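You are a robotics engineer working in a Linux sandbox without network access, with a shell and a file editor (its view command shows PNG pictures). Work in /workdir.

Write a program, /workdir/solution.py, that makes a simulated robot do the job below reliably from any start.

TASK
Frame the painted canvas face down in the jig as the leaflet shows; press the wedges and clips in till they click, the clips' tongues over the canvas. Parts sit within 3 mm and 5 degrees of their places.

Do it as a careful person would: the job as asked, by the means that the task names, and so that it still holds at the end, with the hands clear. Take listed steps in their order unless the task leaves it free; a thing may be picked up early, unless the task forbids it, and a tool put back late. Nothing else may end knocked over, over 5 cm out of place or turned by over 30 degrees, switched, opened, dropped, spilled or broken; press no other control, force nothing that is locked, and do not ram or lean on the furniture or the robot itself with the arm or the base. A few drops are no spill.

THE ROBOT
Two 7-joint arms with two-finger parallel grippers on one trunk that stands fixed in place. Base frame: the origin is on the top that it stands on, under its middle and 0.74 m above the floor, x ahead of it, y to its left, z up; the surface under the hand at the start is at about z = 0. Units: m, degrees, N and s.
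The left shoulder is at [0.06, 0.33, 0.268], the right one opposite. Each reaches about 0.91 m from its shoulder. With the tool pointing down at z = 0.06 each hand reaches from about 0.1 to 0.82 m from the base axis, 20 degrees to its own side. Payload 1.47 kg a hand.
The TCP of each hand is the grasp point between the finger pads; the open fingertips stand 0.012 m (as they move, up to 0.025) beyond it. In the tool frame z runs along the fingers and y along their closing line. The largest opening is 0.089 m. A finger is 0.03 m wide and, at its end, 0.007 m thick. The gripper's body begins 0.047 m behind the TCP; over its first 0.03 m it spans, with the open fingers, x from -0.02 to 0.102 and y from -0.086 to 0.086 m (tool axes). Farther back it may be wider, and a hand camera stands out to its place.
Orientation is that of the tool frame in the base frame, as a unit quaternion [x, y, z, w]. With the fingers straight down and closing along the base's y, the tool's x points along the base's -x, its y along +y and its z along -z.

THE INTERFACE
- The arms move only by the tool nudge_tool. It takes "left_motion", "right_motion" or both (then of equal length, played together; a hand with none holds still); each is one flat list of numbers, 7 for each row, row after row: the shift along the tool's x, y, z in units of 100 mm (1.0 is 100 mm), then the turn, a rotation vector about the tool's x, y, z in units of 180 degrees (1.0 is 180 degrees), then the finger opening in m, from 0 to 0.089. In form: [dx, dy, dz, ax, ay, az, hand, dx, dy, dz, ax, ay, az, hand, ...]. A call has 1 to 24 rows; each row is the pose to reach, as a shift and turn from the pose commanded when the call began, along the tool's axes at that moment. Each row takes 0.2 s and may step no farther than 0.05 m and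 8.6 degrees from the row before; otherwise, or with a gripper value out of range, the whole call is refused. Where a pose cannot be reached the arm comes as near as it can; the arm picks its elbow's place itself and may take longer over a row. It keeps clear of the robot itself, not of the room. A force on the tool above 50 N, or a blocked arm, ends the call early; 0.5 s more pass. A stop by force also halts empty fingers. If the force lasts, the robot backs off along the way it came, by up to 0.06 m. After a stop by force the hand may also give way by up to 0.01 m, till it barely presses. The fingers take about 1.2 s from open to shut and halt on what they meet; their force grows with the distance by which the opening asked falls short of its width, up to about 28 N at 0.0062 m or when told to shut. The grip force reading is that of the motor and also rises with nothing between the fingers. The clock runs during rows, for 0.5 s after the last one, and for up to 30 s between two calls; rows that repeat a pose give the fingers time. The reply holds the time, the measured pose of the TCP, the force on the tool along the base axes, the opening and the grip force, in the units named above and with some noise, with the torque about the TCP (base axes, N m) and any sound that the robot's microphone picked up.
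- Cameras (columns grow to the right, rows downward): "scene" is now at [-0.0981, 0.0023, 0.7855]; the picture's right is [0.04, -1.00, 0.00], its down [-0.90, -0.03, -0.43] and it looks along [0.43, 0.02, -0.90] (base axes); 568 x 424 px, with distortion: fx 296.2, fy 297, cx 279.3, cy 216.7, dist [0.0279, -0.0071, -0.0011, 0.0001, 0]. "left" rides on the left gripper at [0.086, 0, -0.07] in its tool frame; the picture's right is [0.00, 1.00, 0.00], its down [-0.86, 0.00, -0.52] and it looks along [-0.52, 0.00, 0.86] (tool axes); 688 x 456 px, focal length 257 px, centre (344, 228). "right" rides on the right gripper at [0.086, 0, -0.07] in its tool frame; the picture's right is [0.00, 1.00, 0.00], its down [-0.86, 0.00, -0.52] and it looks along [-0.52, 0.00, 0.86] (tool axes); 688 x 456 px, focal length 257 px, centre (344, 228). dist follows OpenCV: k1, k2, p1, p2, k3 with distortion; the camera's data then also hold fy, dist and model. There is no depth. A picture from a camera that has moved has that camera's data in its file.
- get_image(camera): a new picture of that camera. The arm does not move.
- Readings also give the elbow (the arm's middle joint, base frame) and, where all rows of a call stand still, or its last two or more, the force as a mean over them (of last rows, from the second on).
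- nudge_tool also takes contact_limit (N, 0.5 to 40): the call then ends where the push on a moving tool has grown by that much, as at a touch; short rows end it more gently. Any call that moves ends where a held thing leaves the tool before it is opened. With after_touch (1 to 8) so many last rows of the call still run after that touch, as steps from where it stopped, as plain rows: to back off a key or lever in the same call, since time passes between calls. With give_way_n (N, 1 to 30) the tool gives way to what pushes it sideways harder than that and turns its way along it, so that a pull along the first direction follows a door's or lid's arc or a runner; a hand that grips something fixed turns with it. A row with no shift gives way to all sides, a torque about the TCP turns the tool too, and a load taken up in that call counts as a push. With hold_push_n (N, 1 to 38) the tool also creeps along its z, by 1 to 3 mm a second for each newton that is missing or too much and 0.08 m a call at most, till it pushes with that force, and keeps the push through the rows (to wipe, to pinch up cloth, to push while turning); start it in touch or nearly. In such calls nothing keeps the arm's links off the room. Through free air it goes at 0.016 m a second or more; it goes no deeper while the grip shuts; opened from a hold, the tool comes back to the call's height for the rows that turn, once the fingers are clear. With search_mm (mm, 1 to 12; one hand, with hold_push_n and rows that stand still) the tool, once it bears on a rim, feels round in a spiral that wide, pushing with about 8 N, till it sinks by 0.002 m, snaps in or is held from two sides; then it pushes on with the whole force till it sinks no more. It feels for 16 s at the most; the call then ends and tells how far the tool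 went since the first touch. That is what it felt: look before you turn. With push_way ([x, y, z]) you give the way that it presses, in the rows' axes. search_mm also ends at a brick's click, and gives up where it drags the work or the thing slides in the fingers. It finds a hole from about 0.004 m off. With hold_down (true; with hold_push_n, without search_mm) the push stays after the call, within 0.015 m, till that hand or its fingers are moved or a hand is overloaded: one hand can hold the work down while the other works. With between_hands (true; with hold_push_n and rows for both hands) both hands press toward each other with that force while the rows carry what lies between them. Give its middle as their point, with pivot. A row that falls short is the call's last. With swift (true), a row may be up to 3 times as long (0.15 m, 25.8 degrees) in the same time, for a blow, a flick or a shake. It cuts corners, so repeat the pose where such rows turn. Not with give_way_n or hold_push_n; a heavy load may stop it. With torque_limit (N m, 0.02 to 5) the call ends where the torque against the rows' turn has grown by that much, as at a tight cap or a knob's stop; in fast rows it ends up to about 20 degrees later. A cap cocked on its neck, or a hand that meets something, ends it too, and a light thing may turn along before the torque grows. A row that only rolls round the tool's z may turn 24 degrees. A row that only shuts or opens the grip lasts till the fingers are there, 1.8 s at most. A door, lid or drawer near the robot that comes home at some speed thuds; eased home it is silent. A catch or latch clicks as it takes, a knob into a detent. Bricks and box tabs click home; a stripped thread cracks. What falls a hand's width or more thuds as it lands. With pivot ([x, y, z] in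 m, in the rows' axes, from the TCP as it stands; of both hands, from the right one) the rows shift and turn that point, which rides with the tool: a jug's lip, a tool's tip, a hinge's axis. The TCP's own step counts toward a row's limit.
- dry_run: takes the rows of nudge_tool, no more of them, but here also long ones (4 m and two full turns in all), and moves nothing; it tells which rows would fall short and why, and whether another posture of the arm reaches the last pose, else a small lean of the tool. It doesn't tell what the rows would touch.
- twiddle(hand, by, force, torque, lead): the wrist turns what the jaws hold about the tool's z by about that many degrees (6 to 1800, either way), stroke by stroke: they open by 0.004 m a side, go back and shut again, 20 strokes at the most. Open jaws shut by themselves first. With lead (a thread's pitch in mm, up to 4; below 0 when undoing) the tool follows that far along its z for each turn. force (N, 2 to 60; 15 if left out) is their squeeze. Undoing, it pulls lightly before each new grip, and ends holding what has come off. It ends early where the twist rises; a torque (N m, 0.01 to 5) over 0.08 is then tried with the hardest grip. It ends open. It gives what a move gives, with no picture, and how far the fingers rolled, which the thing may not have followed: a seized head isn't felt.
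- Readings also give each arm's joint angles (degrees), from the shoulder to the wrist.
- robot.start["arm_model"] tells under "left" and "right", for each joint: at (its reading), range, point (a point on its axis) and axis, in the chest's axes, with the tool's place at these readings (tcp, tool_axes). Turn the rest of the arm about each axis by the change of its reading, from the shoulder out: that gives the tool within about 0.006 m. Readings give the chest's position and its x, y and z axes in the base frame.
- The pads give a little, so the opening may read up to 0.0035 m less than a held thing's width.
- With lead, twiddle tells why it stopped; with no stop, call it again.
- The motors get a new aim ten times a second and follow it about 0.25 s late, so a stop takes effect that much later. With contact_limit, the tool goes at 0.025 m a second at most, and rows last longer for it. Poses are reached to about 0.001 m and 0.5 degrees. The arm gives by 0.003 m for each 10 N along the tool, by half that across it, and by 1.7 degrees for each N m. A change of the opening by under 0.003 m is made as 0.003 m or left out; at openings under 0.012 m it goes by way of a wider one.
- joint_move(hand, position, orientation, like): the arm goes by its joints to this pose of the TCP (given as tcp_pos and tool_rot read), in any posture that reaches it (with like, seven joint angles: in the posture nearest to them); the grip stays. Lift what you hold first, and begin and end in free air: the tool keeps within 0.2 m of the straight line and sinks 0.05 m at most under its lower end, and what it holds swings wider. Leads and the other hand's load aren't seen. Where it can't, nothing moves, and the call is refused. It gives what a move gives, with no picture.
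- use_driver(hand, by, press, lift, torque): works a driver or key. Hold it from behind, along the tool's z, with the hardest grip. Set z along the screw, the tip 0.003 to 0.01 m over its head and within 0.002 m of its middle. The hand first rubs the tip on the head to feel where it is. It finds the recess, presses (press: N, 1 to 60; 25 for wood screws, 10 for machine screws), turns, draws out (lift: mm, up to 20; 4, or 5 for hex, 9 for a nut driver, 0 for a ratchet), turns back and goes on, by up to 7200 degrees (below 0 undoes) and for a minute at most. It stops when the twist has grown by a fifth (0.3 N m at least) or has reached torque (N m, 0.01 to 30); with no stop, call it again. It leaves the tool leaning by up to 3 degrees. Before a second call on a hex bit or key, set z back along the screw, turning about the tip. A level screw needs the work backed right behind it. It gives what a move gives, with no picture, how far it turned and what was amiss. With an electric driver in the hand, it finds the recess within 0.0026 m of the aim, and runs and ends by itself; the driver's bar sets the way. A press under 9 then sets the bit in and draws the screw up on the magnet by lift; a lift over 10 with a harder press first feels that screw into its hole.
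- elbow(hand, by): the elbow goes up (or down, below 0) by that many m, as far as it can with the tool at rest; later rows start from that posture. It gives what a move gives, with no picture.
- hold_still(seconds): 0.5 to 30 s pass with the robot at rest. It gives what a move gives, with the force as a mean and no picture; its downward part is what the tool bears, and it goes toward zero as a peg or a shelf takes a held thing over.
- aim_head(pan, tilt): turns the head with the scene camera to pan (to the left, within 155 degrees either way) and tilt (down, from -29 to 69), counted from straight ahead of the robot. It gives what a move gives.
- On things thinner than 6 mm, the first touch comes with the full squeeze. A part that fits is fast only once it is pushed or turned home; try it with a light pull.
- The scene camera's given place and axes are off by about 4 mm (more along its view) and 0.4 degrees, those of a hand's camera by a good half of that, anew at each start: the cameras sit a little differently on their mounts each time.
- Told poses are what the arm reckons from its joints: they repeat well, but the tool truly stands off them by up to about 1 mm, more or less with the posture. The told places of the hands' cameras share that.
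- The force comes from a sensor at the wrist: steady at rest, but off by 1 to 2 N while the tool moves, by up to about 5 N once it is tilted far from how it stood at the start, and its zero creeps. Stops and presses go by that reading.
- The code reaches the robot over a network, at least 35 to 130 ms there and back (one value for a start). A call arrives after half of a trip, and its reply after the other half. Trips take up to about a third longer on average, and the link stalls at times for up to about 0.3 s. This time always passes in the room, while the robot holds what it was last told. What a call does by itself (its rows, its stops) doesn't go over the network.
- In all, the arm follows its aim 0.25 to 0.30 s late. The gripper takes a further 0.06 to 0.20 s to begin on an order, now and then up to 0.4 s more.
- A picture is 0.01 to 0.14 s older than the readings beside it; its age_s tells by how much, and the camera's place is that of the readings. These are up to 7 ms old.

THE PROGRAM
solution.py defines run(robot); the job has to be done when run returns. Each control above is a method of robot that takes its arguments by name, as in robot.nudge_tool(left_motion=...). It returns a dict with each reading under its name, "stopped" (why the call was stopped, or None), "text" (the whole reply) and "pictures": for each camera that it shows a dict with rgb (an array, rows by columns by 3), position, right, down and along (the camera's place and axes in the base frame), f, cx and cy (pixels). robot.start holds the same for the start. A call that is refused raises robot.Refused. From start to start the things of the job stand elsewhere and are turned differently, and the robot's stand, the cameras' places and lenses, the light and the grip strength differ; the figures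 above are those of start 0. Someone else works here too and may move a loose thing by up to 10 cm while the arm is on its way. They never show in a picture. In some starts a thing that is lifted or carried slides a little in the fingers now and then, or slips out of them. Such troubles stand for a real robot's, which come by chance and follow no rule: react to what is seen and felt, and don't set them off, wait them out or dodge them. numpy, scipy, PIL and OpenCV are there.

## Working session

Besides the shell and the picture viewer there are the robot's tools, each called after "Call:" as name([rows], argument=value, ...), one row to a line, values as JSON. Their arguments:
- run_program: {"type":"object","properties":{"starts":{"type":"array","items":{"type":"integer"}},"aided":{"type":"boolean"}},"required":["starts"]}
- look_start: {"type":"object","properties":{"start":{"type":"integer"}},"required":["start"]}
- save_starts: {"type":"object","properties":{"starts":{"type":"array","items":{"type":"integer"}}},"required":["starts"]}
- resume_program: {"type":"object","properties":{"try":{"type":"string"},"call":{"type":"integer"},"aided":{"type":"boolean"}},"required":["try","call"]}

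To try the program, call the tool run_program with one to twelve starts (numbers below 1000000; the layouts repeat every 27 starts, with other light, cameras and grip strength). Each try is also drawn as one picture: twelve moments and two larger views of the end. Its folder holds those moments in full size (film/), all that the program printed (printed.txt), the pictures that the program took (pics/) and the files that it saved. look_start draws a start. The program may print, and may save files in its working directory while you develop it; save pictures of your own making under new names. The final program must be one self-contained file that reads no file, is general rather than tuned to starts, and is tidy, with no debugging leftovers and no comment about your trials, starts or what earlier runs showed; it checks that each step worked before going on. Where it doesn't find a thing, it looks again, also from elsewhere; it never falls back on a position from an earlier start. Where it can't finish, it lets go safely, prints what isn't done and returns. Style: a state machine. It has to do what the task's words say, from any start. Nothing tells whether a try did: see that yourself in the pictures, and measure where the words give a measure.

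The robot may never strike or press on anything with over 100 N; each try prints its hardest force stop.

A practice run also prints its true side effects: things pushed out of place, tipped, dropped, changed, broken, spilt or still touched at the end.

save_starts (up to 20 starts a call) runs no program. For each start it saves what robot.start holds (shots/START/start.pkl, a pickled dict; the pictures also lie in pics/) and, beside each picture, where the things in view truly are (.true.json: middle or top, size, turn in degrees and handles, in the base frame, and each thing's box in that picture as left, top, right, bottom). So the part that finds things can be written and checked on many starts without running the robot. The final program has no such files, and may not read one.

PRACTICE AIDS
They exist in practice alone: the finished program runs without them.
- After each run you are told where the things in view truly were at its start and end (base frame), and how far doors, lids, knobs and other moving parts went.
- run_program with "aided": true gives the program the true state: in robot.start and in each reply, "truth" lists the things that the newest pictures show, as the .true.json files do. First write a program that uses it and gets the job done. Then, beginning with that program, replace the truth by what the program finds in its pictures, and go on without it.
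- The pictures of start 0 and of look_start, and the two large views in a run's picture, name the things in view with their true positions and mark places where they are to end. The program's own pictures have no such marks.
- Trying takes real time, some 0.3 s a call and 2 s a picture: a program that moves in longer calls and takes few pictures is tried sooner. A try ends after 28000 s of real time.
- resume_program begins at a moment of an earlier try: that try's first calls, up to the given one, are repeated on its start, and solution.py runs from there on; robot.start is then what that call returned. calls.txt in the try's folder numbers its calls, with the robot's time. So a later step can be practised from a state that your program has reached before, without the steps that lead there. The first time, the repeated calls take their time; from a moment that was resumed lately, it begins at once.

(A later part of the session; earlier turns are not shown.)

```bash
cd /workdir && python3 -c "
import json,glob,os
for i in range(27):
    T={}
    for f in glob.glob(f'shots/{i}/pics/*.true.json'):
        for t in json.load(open(f))['things']:
            T[(t['name'],tuple(t.get('centre',t.get('top',[]))))]=t
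    if T: print('---',i)
    for k in sorted(T):
        t=dict(T[k]);t.pop('box',0);print(*t.values())
"
```

```text
--- 1
canvas clip [0.268, 0.259, 0.008] [0.016, 0.036, 0.02] 9.0 90 [0.0, 0.016]
canvas clip [0.336, 0.426, 0.008] [0.016, 0.036, 0.02] 147.0 90 [0.0, 0.016]
canvas clip [0.347, 0.252, 0.008] [0.016, 0.036, 0.02] 7.0 90 [0.0, 0.016]
canvas clip [0.562, 0.207, 0.008] [0.016, 0.036, 0.02] 125.0 90 [0.0, 0.016]
clip block [0.35, 0.32, 0.007] [0.04, 0.2, 0.014] -90.0 0 [0.0, 0.014]
corner wedge [0.192, 0.263, 0.008] [0.024, 0.024, 0.015] 98.0 0 [0.0, 0.015]
corner wedge [0.378, 0.133, 0.008] [0.024, 0.024, 0.015] -77.0 0 [0.0, 0.015]
corner wedge [0.385, 0.06, 0.008] [0.024, 0.024, 0.015] -54.0 0 [0.0, 0.015]
corner wedge [0.514, 0.249, 0.008] [0.024, 0.024, 0.015] 14.0 0 [0.0, 0.015]
frame molding [0.212, 0.088, 0.009] [0.214, 0.037, 0.017] 0.0 0 [0.0, 0.017]
frame molding [0.276, -0.286, 0.009] [0.214, 0.037, 0.017] 3.0 0 [0.0, 0.017]
frame molding [0.346, -0.353, 0.009] [0.214, 0.037, 0.017] 0.0 0 [0.0, 0.017]
frame molding [0.409, 0.188, 0.009] [0.214, 0.037, 0.017] 179.0 0 [0.0, 0.017]
framing leaflet [0.618, -0.095, 0.133] [0.42, 0.193, 0.265] -90.0 0 [0.0, 0.265]
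painted canvas [0.24, -0.494, 0.013] [0.152, 0.152, 0.017] -83.0 180 [0.004, 0.021]
--- 4
canvas clip [0.163, 0.073, 0.008] [0.016, 0.036, 0.02] 65.0 90 [0.0, 0.016]
canvas clip [0.356, 0.175, 0.008] [0.016, 0.036, 0.02] -59.0 90 [0.0, 0.016]
canvas clip [0.419, 0.196, 0.008] [0.016, 0.036, 0.02] 65.0 90 [0.0, 0.016]
canvas clip [0.514, 0.181, 0.008] [0.016, 0.036, 0.02] -27.0 90 [0.0, 0.016]
clip block [0.35, 0.32, 0.007] [0.04, 0.2, 0.014] -90.0 0 [0.0, 0.014]
corner wedge [0.085, 0.035, 0.008] [0.024, 0.024, 0.015] -30.0 0 [0.0, 0.015]
corner wedge [0.126, 0.263, 0.008] [0.024, 0.024, 0.015] 2.0 0 [0.0, 0.015]
corner wedge [0.412, 0.45, 0.008] [0.024, 0.024, 0.015] 107.0 0 [0.0, 0.015]
corner wedge [0.469, -0.032, 0.008] [0.024, 0.024, 0.015] 143.0 0 [0.0, 0.015]
frame molding [0.208, 0.182, 0.009] [0.214, 0.037, 0.017] -178.0 0 [0.0, 0.017]
frame molding [0.269, -0.292, 0.009] [0.214, 0.037, 0.017] -5.0 0 [0.0, 0.017]
frame molding [0.342, -0.358, 0.009] [0.214, 0.037, 0.017] -1.0 0 [0.0, 0.017]
frame molding [0.355, 0.099, 0.009] [0.214, 0.037, 0.017] -180.0 0 [0.0, 0.017]
framing leaflet [0.607, -0.069, 0.133] [0.42, 0.193, 0.265] -92.0 0 [0.0, 0.265]
painted canvas [0.424, -0.512, 0.013] [0.152, 0.152, 0.017] -92.0 180 [0.004, 0.021]
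--- 5
canvas clip [0.207, 0.292, 0.008] [0.016, 0.036, 0.02] -22.0 90 [0.0, 0.016]
canvas clip [0.468, 0.006, 0.008] [0.016, 0.036, 0.02] -41.0 90 [0.0, 0.016]
canvas clip [0.471, 0.187, 0.008] [0.016, 0.036, 0.02] -109.0 90 [0.0, 0.016]
canvas clip [0.485, 0.364, 0.008] [0.016, 0.036, 0.02] -3.0 90 [0.0, 0.016]
clip block [0.35, 0.32, 0.007] [0.04, 0.2, 0.014] -90.0 0 [0.0, 0.014]
corner wedge [0.166, 0.184, 0.008] [0.024, 0.024, 0.015] -26.0 0 [0.0, 0.015]
corner wedge [0.207, 0.38, 0.008] [0.024, 0.024, 0.015] 171.0 0 [0.0, 0.015]
corner wedge [0.228, 0.2, 0.008] [0.024, 0.024, 0.015] -21.0 0 [0.0, 0.015]
frame molding [0.292, -0.351, 0.009] [0.214, 0.037, 0.017] 3.0 0 [0.0, 0.017]
frame molding [0.326, -0.285, 0.009] [0.214, 0.037, 0.017] 4.0 0 [0.0, 0.017]
frame molding [0.326, 0.146, 0.009] [0.214, 0.037, 0.017] -179.0 0 [0.0, 0.017]
frame molding [0.328, 0.068, 0.009] [0.214, 0.037, 0.017] 167.0 0 [0.0, 0.017]
framing leaflet [0.608, -0.119, 0.133] [0.42, 0.193, 0.265] -92.0 0 [0.0, 0.265]
painted canvas [0.232, -0.545, 0.013] [0.152, 0.152, 0.017] -58.0 180 [0.004, 0.021]
--- 9
canvas clip [0.082, 0.182, 0.008] [0.016, 0.036, 0.02] -142.0 90 [0.0, 0.016]
canvas clip [0.09, 0.067, 0.008] [0.016, 0.036, 0.02] 15.0 90 [0.0, 0.016]
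canvas clip [0.289, 0.403, 0.008] [0.016, 0.036, 0.02] -166.0 90 [0.0, 0.016]
canvas clip [0.461, 0.232, 0.008] [0.016, 0.036, 0.02] -20.0 90 [0.0, 0.016]
clip block [0.35, 0.32, 0.007] [0.04, 0.2, 0.014] -90.0 0 [0.0, 0.014]
corner wedge [0.065, -0.063, 0.008] [0.024, 0.024, 0.015] -34.0 0 [0.0, 0.015]
corner wedge [0.217, 0.273, 0.008] [0.024, 0.024, 0.015] -59.0 0 [0.0, 0.015]
corner wedge [0.284, 0.259, 0.008] [0.024, 0.024, 0.015] 106.0 0 [0.0, 0.015]
corner wedge [0.437, 0.03, 0.008] [0.024, 0.024, 0.015] -52.0 0 [0.0, 0.015]
frame molding [0.297, 0.191, 0.009] [0.214, 0.037, 0.017] -172.0 0 [0.0, 0.017]
frame molding [0.315, 0.085, 0.009] [0.214, 0.037, 0.017] -180.0 0 [0.0, 0.017]
frame molding [0.333, -0.278, 0.009] [0.214, 0.037, 0.017] -8.0 0 [0.0, 0.017]
frame molding [0.476, -0.371, 0.009] [0.214, 0.037, 0.017] -173.0 0 [0.0, 0.017]
framing leaflet [0.59, -0.043, 0.133] [0.42, 0.193, 0.265] -97.0 0 [0.0, 0.265]
painted canvas [0.302, -0.531, 0.013] [0.152, 0.152, 0.017] -102.0 180 [0.004, 0.021]
--- 11
canvas clip [0.107, 0.199, 0.008] [0.016, 0.036, 0.02] -42.0 90 [0.0, 0.016]
canvas clip [0.268, 0.231, 0.008] [0.016, 0.036, 0.02] 31.0 90 [0.0, 0.016]
canvas clip [0.459, 0.039, 0.008] [0.016, 0.036, 0.02] 117.0 90 [0.0, 0.016]
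canvas clip [0.581, 0.148, 0.008] [0.016, 0.036, 0.02] -79.0 90 [0.0, 0.016]
clip block [0.35, 0.32, 0.007] [0.04, 0.2, 0.014] -90.0 0 [0.0, 0.014]
corner wedge [0.105, 0.043, 0.008] [0.024, 0.024, 0.015] 179.0 0 [0.0, 0.015]
corner wedge [0.363, 0.2, 0.008] [0.024, 0.024, 0.015] 74.0 0 [0.0, 0.015]
corner wedge [0.373, 0.253, 0.008] [0.024, 0.024, 0.015] 16.0 0 [0.0, 0.015]
corner wedge [0.594, 0.219, 0.008] [0.024, 0.024, 0.015] -103.0 0 [0.0, 0.015]
felt pad [0.358, -0.524, 0.002] [0.175, 0.175, 0.004] -81.0 0 [0.0, 0.004]
frame molding [0.29, 0.06, 0.009] [0.214, 0.037, 0.017] -180.0 0 [0.0, 0.017]
frame molding [0.302, -0.289, 0.009] [0.214, 0.037, 0.017] 177.0 0 [0.0, 0.017]
frame molding [0.331, -0.37, 0.009] [0.214, 0.037, 0.017] 5.0 0 [0.0, 0.017]
frame molding [0.408, 0.135, 0.009] [0.214, 0.037, 0.017] -1.0 0 [0.0, 0.017]
framing leaflet [0.602, -0.132, 0.133] [0.42, 0.193, 0.265] -94.0 0 [0.0, 0.265]
painted canvas [0.358, -0.524, 0.013] [0.152, 0.152, 0.017] -81.0 180 [0.004, 0.021]
--- 13
canvas clip [0.261, 0.429, 0.008] [0.016, 0.036, 0.02] 167.0 90 [0.0, 0.016]
canvas clip [0.328, 0.456, 0.008] [0.016, 0.036, 0.02] 100.0 90 [0.0, 0.016]
canvas clip [0.403, 0.453, 0.008] [0.016, 0.036, 0.02] 90.0 90 [0.0, 0.016]
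clip block [0.35, 0.52, 0.007] [0.04, 0.2, 0.014] -90.0 0 [0.0, 0.014]
corner wedge [0.311, 0.572, 0.008] [0.024, 0.024, 0.015] -113.0 0 [0.0, 0.015]
corner wedge [0.448, 0.594, 0.008] [0.024, 0.024, 0.015] 13.0 0 [0.0, 0.015]
corner wedge [0.487, 0.406, 0.008] [0.024, 0.024, 0.015] 64.0 0 [0.0, 0.015]
frame molding [0.289, 0.367, 0.009] [0.214, 0.037, 0.017] 178.0 0 [0.0, 0.017]
frame molding [0.305, -0.097, 0.009] [0.214, 0.037, 0.017] 12.0 0 [0.0, 0.017]
frame molding [0.312, 0.277, 0.009] [0.214, 0.037, 0.017] 173.0 0 [0.0, 0.017]
frame molding [0.449, -0.177, 0.009] [0.214, 0.037, 0.017] 179.0 0 [0.0, 0.017]
framing leaflet [0.571, 0.135, 0.133] [0.42, 0.193, 0.265] -92.0 0 [0.0, 0.265]
painted canvas [0.28, -0.344, 0.013] [0.152, 0.152, 0.017] -101.0 180 [0.004, 0.021]
--- 15
canvas clip [0.09, 0.163, 0.008] [0.016, 0.036, 0.02] -97.0 90 [0.0, 0.016]
canvas clip [0.162, 0.059, 0.008] [0.016, 0.036, 0.02] 53.0 90 [0.0, 0.016]
canvas clip [0.284, -0.049, 0.008] [0.016, 0.036, 0.02] 7.0 90 [0.0, 0.016]
clip block [0.35, 0.22, 0.007] [0.04, 0.2, 0.014] -90.0 0 [0.0, 0.014]
corner wedge [0.081, 0.101, 0.008] [0.024, 0.024, 0.015] 107.0 0 [0.0, 0.015]
corner wedge [0.204, 0.191, 0.008] [0.024, 0.024, 0.015] -7.0 0 [0.0, 0.015]
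corner wedge [0.4, 0.314, 0.008] [0.024, 0.024, 0.015] -156.0 0 [0.0, 0.015]
corner wedge [0.444, -0.005, 0.008] [0.024, 0.024, 0.015] 76.0 0 [0.0, 0.015]
felt pad [0.289, -0.653, 0.002] [0.175, 0.175, 0.004] -82.0 0 [0.0, 0.004]
frame molding [0.268, -0.01, 0.009] [0.214, 0.037, 0.017] 178.0 0 [0.0, 0.017]
frame molding [0.273, -0.472, 0.009] [0.214, 0.037, 0.017] -16.0 0 [0.0, 0.017]
frame molding [0.322, 0.074, 0.009] [0.214, 0.037, 0.017] -175.0 0 [0.0, 0.017]
frame molding [0.357, -0.371, 0.009] [0.214, 0.037, 0.017] 7.0 0 [0.0, 0.017]
framing leaflet [0.6, -0.195, 0.133] [0.42, 0.193, 0.265] -93.0 0 [0.0, 0.265]
painted canvas [0.289, -0.653, 0.013] [0.152, 0.152, 0.017] -82.0 180 [0.004, 0.021]
--- 16
canvas clip [0.109, 0.503, 0.008] [0.016, 0.036, 0.02] 135.0 90 [0.0, 0.016]
canvas clip [0.374, 0.695, 0.008] [0.016, 0.036, 0.02] -83.0 90 [0.0, 0.016]
canvas clip [0.405, 0.497, 0.008] [0.016, 0.036, 0.02] 98.0 90 [0.0, 0.016]
canvas clip [0.419, 0.438, 0.008] [0.016, 0.036, 0.02] 13.0 90 [0.0, 0.016]
clip block [0.35, 0.62, 0.007] [0.04, 0.2, 0.014] -90.0 0 [0.0, 0.014]
corner wedge [0.254, 0.516, 0.008] [0.024, 0.024, 0.015] -179.0 0 [0.0, 0.015]
corner wedge [0.313, 0.5, 0.008] [0.024, 0.024, 0.015] 79.0 0 [0.0, 0.015]
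corner wedge [0.452, 0.729, 0.008] [0.024, 0.024, 0.015] -129.0 0 [0.0, 0.015]
corner wedge [0.589, 0.642, 0.008] [0.024, 0.024, 0.015] -124.0 0 [0.0, 0.015]
felt pad [0.338, -0.202, 0.002] [0.175, 0.175, 0.004] -107.0 0 [0.0, 0.004]
frame molding [0.206, 0.041, 0.009] [0.214, 0.037, 0.017] -9.0 0 [0.0, 0.017]
frame molding [0.253, 0.44, 0.009] [0.214, 0.037, 0.017] -1.0 0 [0.0, 0.017]
frame molding [0.307, -0.055, 0.009] [0.214, 0.037, 0.017] -2.0 0 [0.0, 0.017]
frame molding [0.311, 0.369, 0.009] [0.214, 0.037, 0.017] 176.0 0 [0.0, 0.017]
framing leaflet [0.609, 0.195, 0.133] [0.42, 0.193, 0.265] -89.0 0 [0.0, 0.265]
painted canvas [0.338, -0.202, 0.013] [0.152, 0.152, 0.017] -107.0 180 [0.004, 0.021]
--- 17
canvas clip [0.091, 0.225, 0.008] [0.016, 0.036, 0.02] -176.0 90 [0.0, 0.016]
canvas clip [0.259, 0.259, 0.008] [0.016, 0.036, 0.02] 162.0 90 [0.0, 0.016]
canvas clip [0.437, 0.191, 0.008] [0.016, 0.036, 0.02] 132.0 90 [0.0, 0.016]
canvas clip [0.465, 0.024, 0.008] [0.016, 0.036, 0.02] 27.0 90 [0.0, 0.016]
clip block [0.35, 0.32, 0.007] [0.04, 0.2, 0.014] -90.0 0 [0.0, 0.014]
corner wedge [0.068, 0.128, 0.008] [0.024, 0.024, 0.015] 20.0 0 [0.0, 0.015]
corner wedge [0.116, 0.092, 0.008] [0.024, 0.024, 0.015] -83.0 0 [0.0, 0.015]
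corner wedge [0.135, 0.035, 0.008] [0.024, 0.024, 0.015] 67.0 0 [0.0, 0.015]
corner wedge [0.518, 0.285, 0.008] [0.024, 0.024, 0.015] 56.0 0 [0.0, 0.015]
frame molding [0.241, -0.263, 0.009] [0.214, 0.037, 0.017] 171.0 0 [0.0, 0.017]
frame molding [0.249, -0.362, 0.009] [0.214, 0.037, 0.017] 12.0 0 [0.0, 0.017]
frame molding [0.369, 0.431, 0.009] [0.214, 0.037, 0.017] 17.0 0 [0.0, 0.017]
frame molding [0.373, 0.107, 0.009] [0.214, 0.037, 0.017] -163.0 0 [0.0, 0.017]
framing leaflet [0.613, -0.202, 0.133] [0.42, 0.193, 0.265] -89.0 0 [0.0, 0.265]
painted canvas [0.341, -0.552, 0.013] [0.152, 0.152, 0.017] -103.0 180 [0.004, 0.021]
--- 18
canvas clip [0.094, 0.155, 0.008] [0.016, 0.036, 0.02] 168.0 90 [0.0, 0.016]
canvas clip [0.133, 0.232, 0.008] [0.016, 0.036, 0.02] -104.0 90 [0.0, 0.016]
canvas clip [0.301, 0.381, 0.008] [0.016, 0.036, 0.02] -38.0 90 [0.0, 0.016]
canvas clip [0.576, 0.214, 0.008] [0.016, 0.036, 0.02] 64.0 90 [0.0, 0.016]
clip block [0.35, 0.32, 0.007] [0.04, 0.2, 0.014] -90.0 0 [0.0, 0.014]
corner wedge [0.177, 0.151, 0.008] [0.024, 0.024, 0.015] 78.0 0 [0.0, 0.015]
corner wedge [0.304, 0.257, 0.008] [0.024, 0.024, 0.015] 43.0 0 [0.0, 0.015]
corner wedge [0.331, 0.21, 0.008] [0.024, 0.024, 0.015] -83.0 0 [0.0, 0.015]
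corner wedge [0.549, 0.122, 0.008] [0.024, 0.024, 0.015] -62.0 0 [0.0, 0.015]
frame molding [0.274, 0.095, 0.009] [0.214, 0.037, 0.017] -176.0 0 [0.0, 0.017]
frame molding [0.278, -0.383, 0.009] [0.214, 0.037, 0.017] -2.0 0 [0.0, 0.017]
frame molding [0.315, 0.158, 0.009] [0.214, 0.037, 0.017] 180.0 0 [0.0, 0.017]
frame molding [0.357, -0.289, 0.009] [0.214, 0.037, 0.017] 1.0 0 [0.0, 0.017]
framing leaflet [0.606, -0.165, 0.133] [0.42, 0.193, 0.265] -91.0 0 [0.0, 0.265]
painted canvas [0.374, -0.545, 0.013] [0.152, 0.152, 0.017] -81.0 180 [0.004, 0.021]
--- 19
canvas clip [0.025, 0.17, 0.008] [0.016, 0.036, 0.02] -30.0 90 [0.0, 0.016]
canvas clip [0.25, 0.302, 0.008] [0.016, 0.036, 0.02] 0.0 90 [0.0, 0.016]
canvas clip [0.412, 0.369, 0.008] [0.016, 0.036, 0.02] -38.0 90 [0.0, 0.016]
clip block [0.3, 0.37, 0.007] [0.04, 0.2, 0.014] -90.0 0 [0.0, 0.014]
corner wedge [0.078, 0.067, 0.008] [0.024, 0.024, 0.015] 10.0 0 [0.0, 0.015]
corner wedge [0.317, 0.293, 0.008] [0.024, 0.024, 0.015] 79.0 0 [0.0, 0.015]
corner wedge [0.429, 0.276, 0.008] [0.024, 0.024, 0.015] -96.0 0 [0.0, 0.015]
corner wedge [0.471, 0.334, 0.008] [0.024, 0.024, 0.015] 145.0 0 [0.0, 0.015]
frame molding [0.088, -0.211, 0.009] [0.214, 0.037, 0.017] -17.0 0 [0.0, 0.017]
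frame molding [0.226, 0.137, 0.009] [0.214, 0.037, 0.017] -178.0 0 [0.0, 0.017]
frame molding [0.265, 0.208, 0.009] [0.214, 0.037, 0.017] 180.0 0 [0.0, 0.017]
frame molding [0.359, -0.226, 0.009] [0.214, 0.037, 0.017] 1.0 0 [0.0, 0.017]
framing leaflet [0.501, 0.023, 0.133] [0.42, 0.193, 0.265] -91.0 0 [0.0, 0.265]
painted canvas [0.361, -0.448, 0.013] [0.152, 0.152, 0.017] -85.0 180 [0.004, 0.021]
--- 20
canvas clip [0.107, 0.041, 0.008] [0.016, 0.036, 0.02] -93.0 90 [0.0, 0.016]
canvas clip [0.245, 0.151, 0.008] [0.016, 0.036, 0.02] 27.0 90 [0.0, 0.016]
canvas clip [0.45, -0.036, 0.008] [0.016, 0.036, 0.02] 86.0 90 [0.0, 0.016]
canvas clip [0.519, 0.062, 0.008] [0.016, 0.036, 0.02] -167.0 90 [0.0, 0.016]
clip block [0.35, 0.22, 0.007] [0.04, 0.2, 0.014] -90.0 0 [0.0, 0.014]
corner wedge [0.102, -0.104, 0.008] [0.024, 0.024, 0.015] -62.0 0 [0.0, 0.015]
corner wedge [0.183, 0.152, 0.008] [0.024, 0.024, 0.015] -31.0 0 [0.0, 0.015]
corner wedge [0.246, 0.31, 0.008] [0.024, 0.024, 0.015] -138.0 0 [0.0, 0.015]
corner wedge [0.502, 0.22, 0.008] [0.024, 0.024, 0.015] -44.0 0 [0.0, 0.015]
felt pad [0.39, -0.639, 0.002] [0.175, 0.175, 0.004] -88.0 0 [0.0, 0.004]
frame molding [0.299, -0.008, 0.009] [0.214, 0.037, 0.017] -179.0 0 [0.0, 0.017]
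frame molding [0.315, 0.058, 0.009] [0.214, 0.037, 0.017] 180.0 0 [0.0, 0.017]
frame molding [0.366, -0.389, 0.009] [0.214, 0.037, 0.017] -158.0 0 [0.0, 0.017]
framing leaflet [0.602, -0.204, 0.133] [0.42, 0.193, 0.265] -89.0 0 [0.0, 0.265]
painted canvas [0.39, -0.639, 0.013] [0.152, 0.152, 0.017] -88.0 180 [0.004, 0.021]
--- 21
canvas clip [0.252, 0.412, 0.008] [0.016, 0.036, 0.02] -61.0 90 [0.0, 0.016]
canvas clip [0.447, 0.416, 0.008] [0.016, 0.036, 0.02] -179.0 90 [0.0, 0.016]
canvas clip [0.551, 0.19, 0.008] [0.016, 0.036, 0.02] -158.0 90 [0.0, 0.016]
clip block [0.35, 0.32, 0.007] [0.04, 0.2, 0.014] -90.0 0 [0.0, 0.014]
corner wedge [0.279, 0.241, 0.008] [0.024, 0.024, 0.015] 44.0 0 [0.0, 0.015]
corner wedge [0.37, 0.117, 0.008] [0.024, 0.024, 0.015] 171.0 0 [0.0, 0.015]
corner wedge [0.467, 0.14, 0.008] [0.024, 0.024, 0.015] -156.0 0 [0.0, 0.015]
frame molding [0.252, 0.063, 0.009] [0.214, 0.037, 0.017] 1.0 0 [0.0, 0.017]
frame molding [0.321, -0.345, 0.009] [0.214, 0.037, 0.017] 6.0 0 [0.0, 0.017]
frame molding [0.323, 0.172, 0.009] [0.214, 0.037, 0.017] 176.0 0 [0.0, 0.017]
frame molding [0.346, -0.254, 0.009] [0.214, 0.037, 0.017] -3.0 0 [0.0, 0.017]
framing leaflet [0.591, -0.124, 0.133] [0.42, 0.193, 0.265] -96.0 0 [0.0, 0.265]
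painted canvas [0.292, -0.511, 0.013] [0.152, 0.152, 0.017] -86.0 180 [0.004, 0.021]
--- 22
canvas clip [0.249, 0.522, 0.008] [0.016, 0.036, 0.02] 166.0 90 [0.0, 0.016]
canvas clip [0.25, 0.73, 0.008] [0.016, 0.036, 0.02] 99.0 90 [0.0, 0.016]
canvas clip [0.484, 0.454, 0.008] [0.016, 0.036, 0.02] 133.0 90 [0.0, 0.016]
canvas clip [0.502, 0.642, 0.008] [0.016, 0.036, 0.02] 149.0 90 [0.0, 0.016]
clip block [0.35, 0.62, 0.007] [0.04, 0.2, 0.014] -90.0 0 [0.0, 0.014]
corner wedge [0.066, 0.618, 0.008] [0.024, 0.024, 0.015] 63.0 0 [0.0, 0.015]
corner wedge [0.145, 0.449, 0.008] [0.024, 0.024, 0.015] 97.0 0 [0.0, 0.015]
corner wedge [0.145, 0.503, 0.008] [0.024, 0.024, 0.015] -98.0 0 [0.0, 0.015]
corner wedge [0.481, 0.334, 0.008] [0.024, 0.024, 0.015] -5.0 0 [0.0, 0.015]
felt pad [0.317, -0.239, 0.002] [0.175, 0.175, 0.004] -102.0 0 [0.0, 0.004]
frame molding [0.238, -0.013, 0.009] [0.214, 0.037, 0.017] -11.0 0 [0.0, 0.017]
frame molding [0.28, 0.391, 0.009] [0.214, 0.037, 0.017] -175.0 0 [0.0, 0.017]
frame molding [0.292, 0.459, 0.009] [0.214, 0.037, 0.017] 179.0 0 [0.0, 0.017]
frame molding [0.468, -0.01, 0.009] [0.214, 0.037, 0.017] 87.0 0 [0.0, 0.017]
framing leaflet [0.611, 0.313, 0.133] [0.42, 0.193, 0.265] -91.0 0 [0.0, 0.265]
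painted canvas [0.317, -0.239, 0.013] [0.152, 0.152, 0.017] -102.0 180 [0.004, 0.021]
--- 23
canvas clip [0.096, 0.13, 0.008] [0.016, 0.036, 0.02] 33.0 90 [0.0, 0.016]
canvas clip [0.459, 0.07, 0.008] [0.016, 0.036, 0.02] 133.0 90 [0.0, 0.016]
canvas clip [0.507, 0.369, 0.008] [0.016, 0.036, 0.02] 162.0 90 [0.0, 0.016]
canvas clip [0.616, 0.238, 0.008] [0.016, 0.036, 0.02] -115.0 90 [0.0, 0.016]
clip block [0.35, 0.32, 0.007] [0.04, 0.2, 0.014] -90.0 0 [0.0, 0.014]
corner wedge [0.163, 0.351, 0.008] [0.024, 0.024, 0.015] -144.0 0 [0.0, 0.015]
corner wedge [0.252, 0.26, 0.008] [0.024, 0.024, 0.015] -23.0 0 [0.0, 0.015]
corner wedge [0.463, 0.16, 0.008] [0.024, 0.024, 0.015] -58.0 0 [0.0, 0.015]
corner wedge [0.51, 0.191, 0.008] [0.024, 0.024, 0.015] -71.0 0 [0.0, 0.015]
frame molding [0.315, -0.279, 0.009] [0.214, 0.037, 0.017] -2.0 0 [0.0, 0.017]
frame molding [0.318, 0.075, 0.009] [0.214, 0.037, 0.017] -172.0 0 [0.0, 0.017]
frame molding [0.323, 0.175, 0.009] [0.214, 0.037, 0.017] -162.0 0 [0.0, 0.017]
frame molding [0.336, -0.357, 0.009] [0.214, 0.037, 0.017] 9.0 0 [0.0, 0.017]
framing leaflet [0.596, -0.094, 0.133] [0.42, 0.193, 0.265] -92.0 0 [0.0, 0.265]
painted canvas [0.434, -0.528, 0.013] [0.152, 0.152, 0.017] -125.0 180 [0.004, 0.021]
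--- 24
canvas clip [0.061, 0.162, 0.008] [0.016, 0.036, 0.02] -169.0 90 [0.0, 0.016]
canvas clip [0.356, 0.337, 0.008] [0.016, 0.036, 0.02] 24.0 90 [0.0, 0.016]
canvas clip [0.38, 0.206, 0.008] [0.016, 0.036, 0.02] -167.0 90 [0.0, 0.016]
canvas clip [0.593, 0.172, 0.008] [0.016, 0.036, 0.02] 162.0 90 [0.0, 0.016]
clip block [0.35, 0.27, 0.007] [0.04, 0.2, 0.014] -90.0 0 [0.0, 0.014]
corner wedge [0.067, 0.088, 0.008] [0.024, 0.024, 0.015] 17.0 0 [0.0, 0.015]
corner wedge [0.109, -0.007, 0.008] [0.024, 0.024, 0.015] 124.0 0 [0.0, 0.015]
corner wedge [0.436, 0.398, 0.008] [0.024, 0.024, 0.015] 24.0 0 [0.0, 0.015]
corner wedge [0.475, 0.166, 0.008] [0.024, 0.024, 0.015] 135.0 0 [0.0, 0.015]
frame molding [0.227, -0.343, 0.009] [0.214, 0.037, 0.017] 173.0 0 [0.0, 0.017]
frame molding [0.292, 0.113, 0.009] [0.214, 0.037, 0.017] -174.0 0 [0.0, 0.017]
frame molding [0.315, 0.035, 0.009] [0.214, 0.037, 0.017] 180.0 0 [0.0, 0.017]
frame molding [0.328, -0.433, 0.009] [0.214, 0.037, 0.017] 10.0 0 [0.0, 0.017]
framing leaflet [0.559, -0.1, 0.133] [0.42, 0.193, 0.265] -83.0 0 [0.0, 0.265]
painted canvas [0.277, -0.603, 0.013] [0.152, 0.152, 0.017] -83.0 180 [0.004, 0.021]
--- 25
blue watercolor pan [0.285, 0.958, 0.008] [0.026, 0.038, 0.015] -84.0 0 [0.0, 0.015]
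brush rest [0.365, 1.0, 0.007] [0.1, 0.028, 0.014] -90.0 0 [0.0, 0.014]
canvas clip [0.141, 0.481, 0.008] [0.016, 0.036, 0.02] 173.0 90 [0.0, 0.016]
canvas clip [0.148, 0.409, 0.008] [0.016, 0.036, 0.02] 29.0 90 [0.0, 0.016]
canvas clip [0.211, 0.253, 0.008] [0.016, 0.036, 0.02] 143.0 90 [0.0, 0.016]
canvas clip [0.222, 0.315, 0.01] [0.016, 0.036, 0.02] -103.0 180 [0.0, 0.021]
corner wedge [0.298, 0.475, 0.008] [0.024, 0.024, 0.015] -176.0 0 [0.0, 0.015]
corner wedge [0.353, 0.255, 0.008] [0.024, 0.024, 0.015] 38.0 0 [0.0, 0.015]
corner wedge [0.454, 0.418, 0.008] [0.024, 0.024, 0.015] -179.0 0 [0.0, 0.015]
corner wedge [0.505, 0.353, 0.008] [0.024, 0.024, 0.015] -81.0 0 [0.0, 0.015]
frame molding [0.22, -0.238, 0.009] [0.214, 0.037, 0.017] -1.0 0 [0.0, 0.017]
frame molding [0.237, 0.111, 0.009] [0.214, 0.037, 0.017] 9.0 0 [0.0, 0.017]
frame molding [0.307, -0.322, 0.009] [0.214, 0.037, 0.017] 5.0 0 [0.0, 0.017]
frame molding [0.339, 0.183, 0.009] [0.214, 0.037, 0.017] -1.0 0 [0.0, 0.017]
framing leaflet [0.558, -0.106, 0.133] [0.42, 0.193, 0.265] -91.0 0 [0.0, 0.265]
painted canvas [0.283, -0.497, 0.013] [0.152, 0.152, 0.017] -75.0 180 [0.004, 0.021]
```

```bash
cd /workdir && python3 -c "
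import cv2, numpy as np, pickle
ims=[cv2.imread(f'shots/{i}/pics/000_scene.png') for i in list(range(13,27))+[0]]
for k,im in enumerate(ims): cv2.putText(im,str(13+k),(5,415),0,0.8,(0,255,255),2)
cv2.imwrite('pics/m1.png',np.vstack([np.hstack(ims[0:3]),np.hstack(ims[3:6]),np.hstack(ims[6:9])]))
cv2.imwrite('pics/m2.png',np.vstack([np.hstack(ims[9:12]),np.hstack(ims[12:15])]))
for i in range(27):
    s=pickle.load(open(f'shots/{i}/start.pkl','rb'))
    print(i,s['left_tcp_pos'],s['left_joint angles'],s['right_tcp_pos'],s['right_joint angles'],s['head pan, tilt'],s['pictures']['scene']['f'],s['pictures']['left']['f'], s['pictures']['scene']['position'])
"
```

```text
0 [0.3812, 0.4168, 0.345] [-45.2, -31.1, 22.1, 123.9, 11.2, 85.4, 152.9] [0.4623, -0.0046, 0.2952] [26.1, 7.8, 14.0, 96.7, -2.0, 75.8, -139.7] [2.1, 64.4] 296.2 257.1 [-0.0981  0.0023  0.7855]
1 [0.439, 0.2605, 0.2986] [71.4, -30.8, -48.7, 122.8, -23.1, 79.4, -148.7] [0.3765, -0.1086, 0.2933] [47.6, -18.3, -11.0, 124.4, -3.4, 73.6, -141.8] [-9.4, 63.8] 241.3 257.1 [-0.0982 -0.0102  0.7861]
2 [0.3895, 0.2499, 0.3494] [59.7, -34.0, -32.9, 121.8, -17.7, 87.8, -147.8] [0.3812, -0.0882, 0.2894] [43.9, -14.8, -6.2, 122.2, -1.7, 72.6, -141.6] [-14.9, 63.6] 271.4 257.1 [-0.0992 -0.0162  0.7864]
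3 [0.0685, 0.7303, 0.3353] [-86.6, -15.2, -1.9, 115.1, -0.5, 80.2, 91.7] [0.4627, 0.0074, 0.3327] [30.5, 9.5, 10.6, 88.3, -1.8, 82.4, -138.8] [15.4, 61.5] 274.4 257.1 [-0.0968  0.0174  0.7888]
4 [0.426, 0.1797, 0.2407] [38.3, -15.1, -14.8, 130.0, -4.1, 64.7, -154.2] [0.3654, -0.1421, 0.3247] [61.6, -26.1, -23.7, 123.7, -10.4, 80.6, -138.2] [-6.4, 64.6] 289.4 257.1 [-0.0986 -0.0068  0.7854]
5 [0.4354, 0.1572, 0.2762] [39.6, -12.8, -13.6, 122.1, -3.2, 70.4, -152.6] [0.4168, -0.203, 0.3] [80.7, -32.6, -48.1, 123.6, -24.0, 80.3, -138.1] [-15.7, 61.3] 243.5 257.1 [-0.0967 -0.0177  0.7889]
6 [0.3589, 0.1588, 0.3448] [61.5, -29.1, -23.8, 122.4, -11.4, 84.6, -138.3] [0.42, -0.1938, 0.2549] [80.9, -29.7, -51.0, 129.1, -23.9, 72.2, -138.5] [-10.7, 64.9] 242.3 257.1 [-0.0998 -0.0114  0.785 ]
7 [0.3772, 0.2684, 0.3022] [65.2, -42.7, -38.9, 131.5, -25.3, 84.7, -143.0] [0.3829, -0.0826, 0.3275] [44.0, -14.2, -5.7, 115.3, -1.4, 78.8, -141.2] [-15.9, 68.8] 285.7 257.1 [-0.1058 -0.0154  0.781 ]
8 [0.4245, 0.1835, 0.2783] [38.8, -17.0, -15.0, 125.4, -4.6, 71.1, -154.1] [0.3635, -0.1461, 0.314] [62.5, -27.2, -24.8, 126.0, -11.3, 79.2, -137.8] [-17.2, 65.4] 227.8 257.1 [-0.1019 -0.018   0.7845]
9 [0.3563, 0.1629, 0.3208] [62.9, -30.7, -25.6, 127.0, -12.9, 81.4, -137.6] [0.3817, -0.0865, 0.2943] [44.3, -14.7, -6.3, 121.3, -1.7, 73.3, -141.4] [-10.8, 63.1] 266.1 257.1 [-0.0975 -0.012   0.787 ]
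10 [0.4717, 0.4676, 0.3379] [-88.5, -19.8, 59.1, 107.8, 17.1, 83.0, 146.9] [0.4624, 0.0073, 0.3083] [30.8, 9.3, 10.1, 92.5, -1.8, 78.5, -138.8] [1.1, 62.3] 251.5 257.1 [-0.0955  0.0013  0.7879]
11 [0.4196, 0.1943, 0.2663] [38.1, -18.6, -15.6, 128.7, -5.2, 69.2, -154.9] [0.4018, -0.2292, 0.3121] [76.8, -37.7, -44.8, 124.9, -25.6, 84.5, -138.6] [-15.8, 63.9] 246.6 257.1 [-0.0998 -0.017   0.786 ]
12 [0.5032, 0.4368, 0.2884] [-82.4, -10.9, 63.9, 111.7, 10.2, 73.4, 158.2] [0.4547, -0.0865, 0.2687] [26.1, -2.5, 5.5, 113.0, 0.2, 69.5, -148.5] [-1.8, 64.7] 267.3 257.1 [-0.0985 -0.0019  0.7852]
13 [0.4344, 0.4787, 0.3225] [-34.6, -15.2, 11.3, 116.8, 3.0, 78.1, 155.6] [0.3869, 0.0585, 0.3483] [45.8, 6.1, 4.5, 90.0, -0.5, 84.0, -129.7] [8.8, 61.4] 298.3 257.1 [-0.0951  0.0101  0.7889]
14 [0.0683, 0.7306, 0.2977] [-87.1, -15.1, -1.6, 121.1, -0.3, 74.1, 91.6] [0.3861, 0.06, 0.3012] [43.6, 5.7, 6.9, 98.1, -0.7, 76.2, -129.4] [22.7, 63.1] 212.6 257.1 [-0.1013  0.0246  0.787 ]
15 [0.4618, 0.0317, 0.313] [27.8, 4.1, 9.1, 98.1, -0.6, 77.8, -142.9] [0.4061, -0.3969, 0.3266] [-60.2, -32.9, 37.0, 123.7, 19.2, 83.9, 150.0] [-22.7, 64.7] 263.7 257.1 [-0.1032 -0.0238  0.7852]
16 [0.0681, 0.7301, 0.3352] [-86.6, -15.2, -1.9, 115.1, -0.5, 80.2, 91.6] [0.4558, 0.0801, 0.2716] [41.4, 18.6, 5.6, 86.0, -1.9, 75.5, -132.8] [22.4, 62.0] 213.4 257.1 [-0.0999  0.0248  0.7882]
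17 [0.3565, 0.1618, 0.3385] [62.7, -30.2, -24.8, 123.9, -12.3, 84.1, -137.9] [0.4523, -0.0973, 0.2572] [30.4, -3.6, 0.3, 116.2, 0.1, 67.4, -149.4] [-6.0, 61.1] 223.2 257.1 [-0.0943 -0.0069  0.7892]
18 [0.4539, 0.2842, 0.2746] [74.6, -31.8, -55.7, 124.0, -26.6, 76.7, -150.1] [0.4422, -0.1366, 0.2605] [65.5, -11.2, -35.9, 121.2, -7.1, 68.1, -147.3] [-8.5, 63.6] 228.1 257.1 [-0.0977 -0.0093  0.7864]
19 [0.47, 0.45, 0.2951] [-71.4, -16.0, 48.9, 116.3, 12.5, 74.8, 153.0] [0.4619, -0.0194, 0.3294] [25.3, 6.0, 13.3, 93.3, -1.5, 81.0, -141.4] [-6.9, 67.2] 239.0 257.1 [-0.1021 -0.007   0.7825]
20 [0.3864, 0.0638, 0.2838] [39.8, -10.9, -0.6, 119.3, -0.1, 71.6, -140.7] [0.5404, -0.2993, 0.2494] [103.3, -27.3, -87.2, 110.3, -28.7, 73.2, -154.7] [-17.2, 63.6] 240.4 257.1 [-0.0998 -0.0185  0.7864]Traceback (most recent call last):
  File "<string>", line 9, in <module>
    print(i,s['left_tcp_pos'],s['left_joint angles'],s['right_tcp_pos'],s['right_joint angles'],s['head pan, tilt'],s['pictures']['scene']['f'],s['pictures']['left']['f'], s['pictures']['scene']['position'])
                                                                                                ~^^^^^^^^^^^^^^^^^^
KeyError: 'head pan, tilt'
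```

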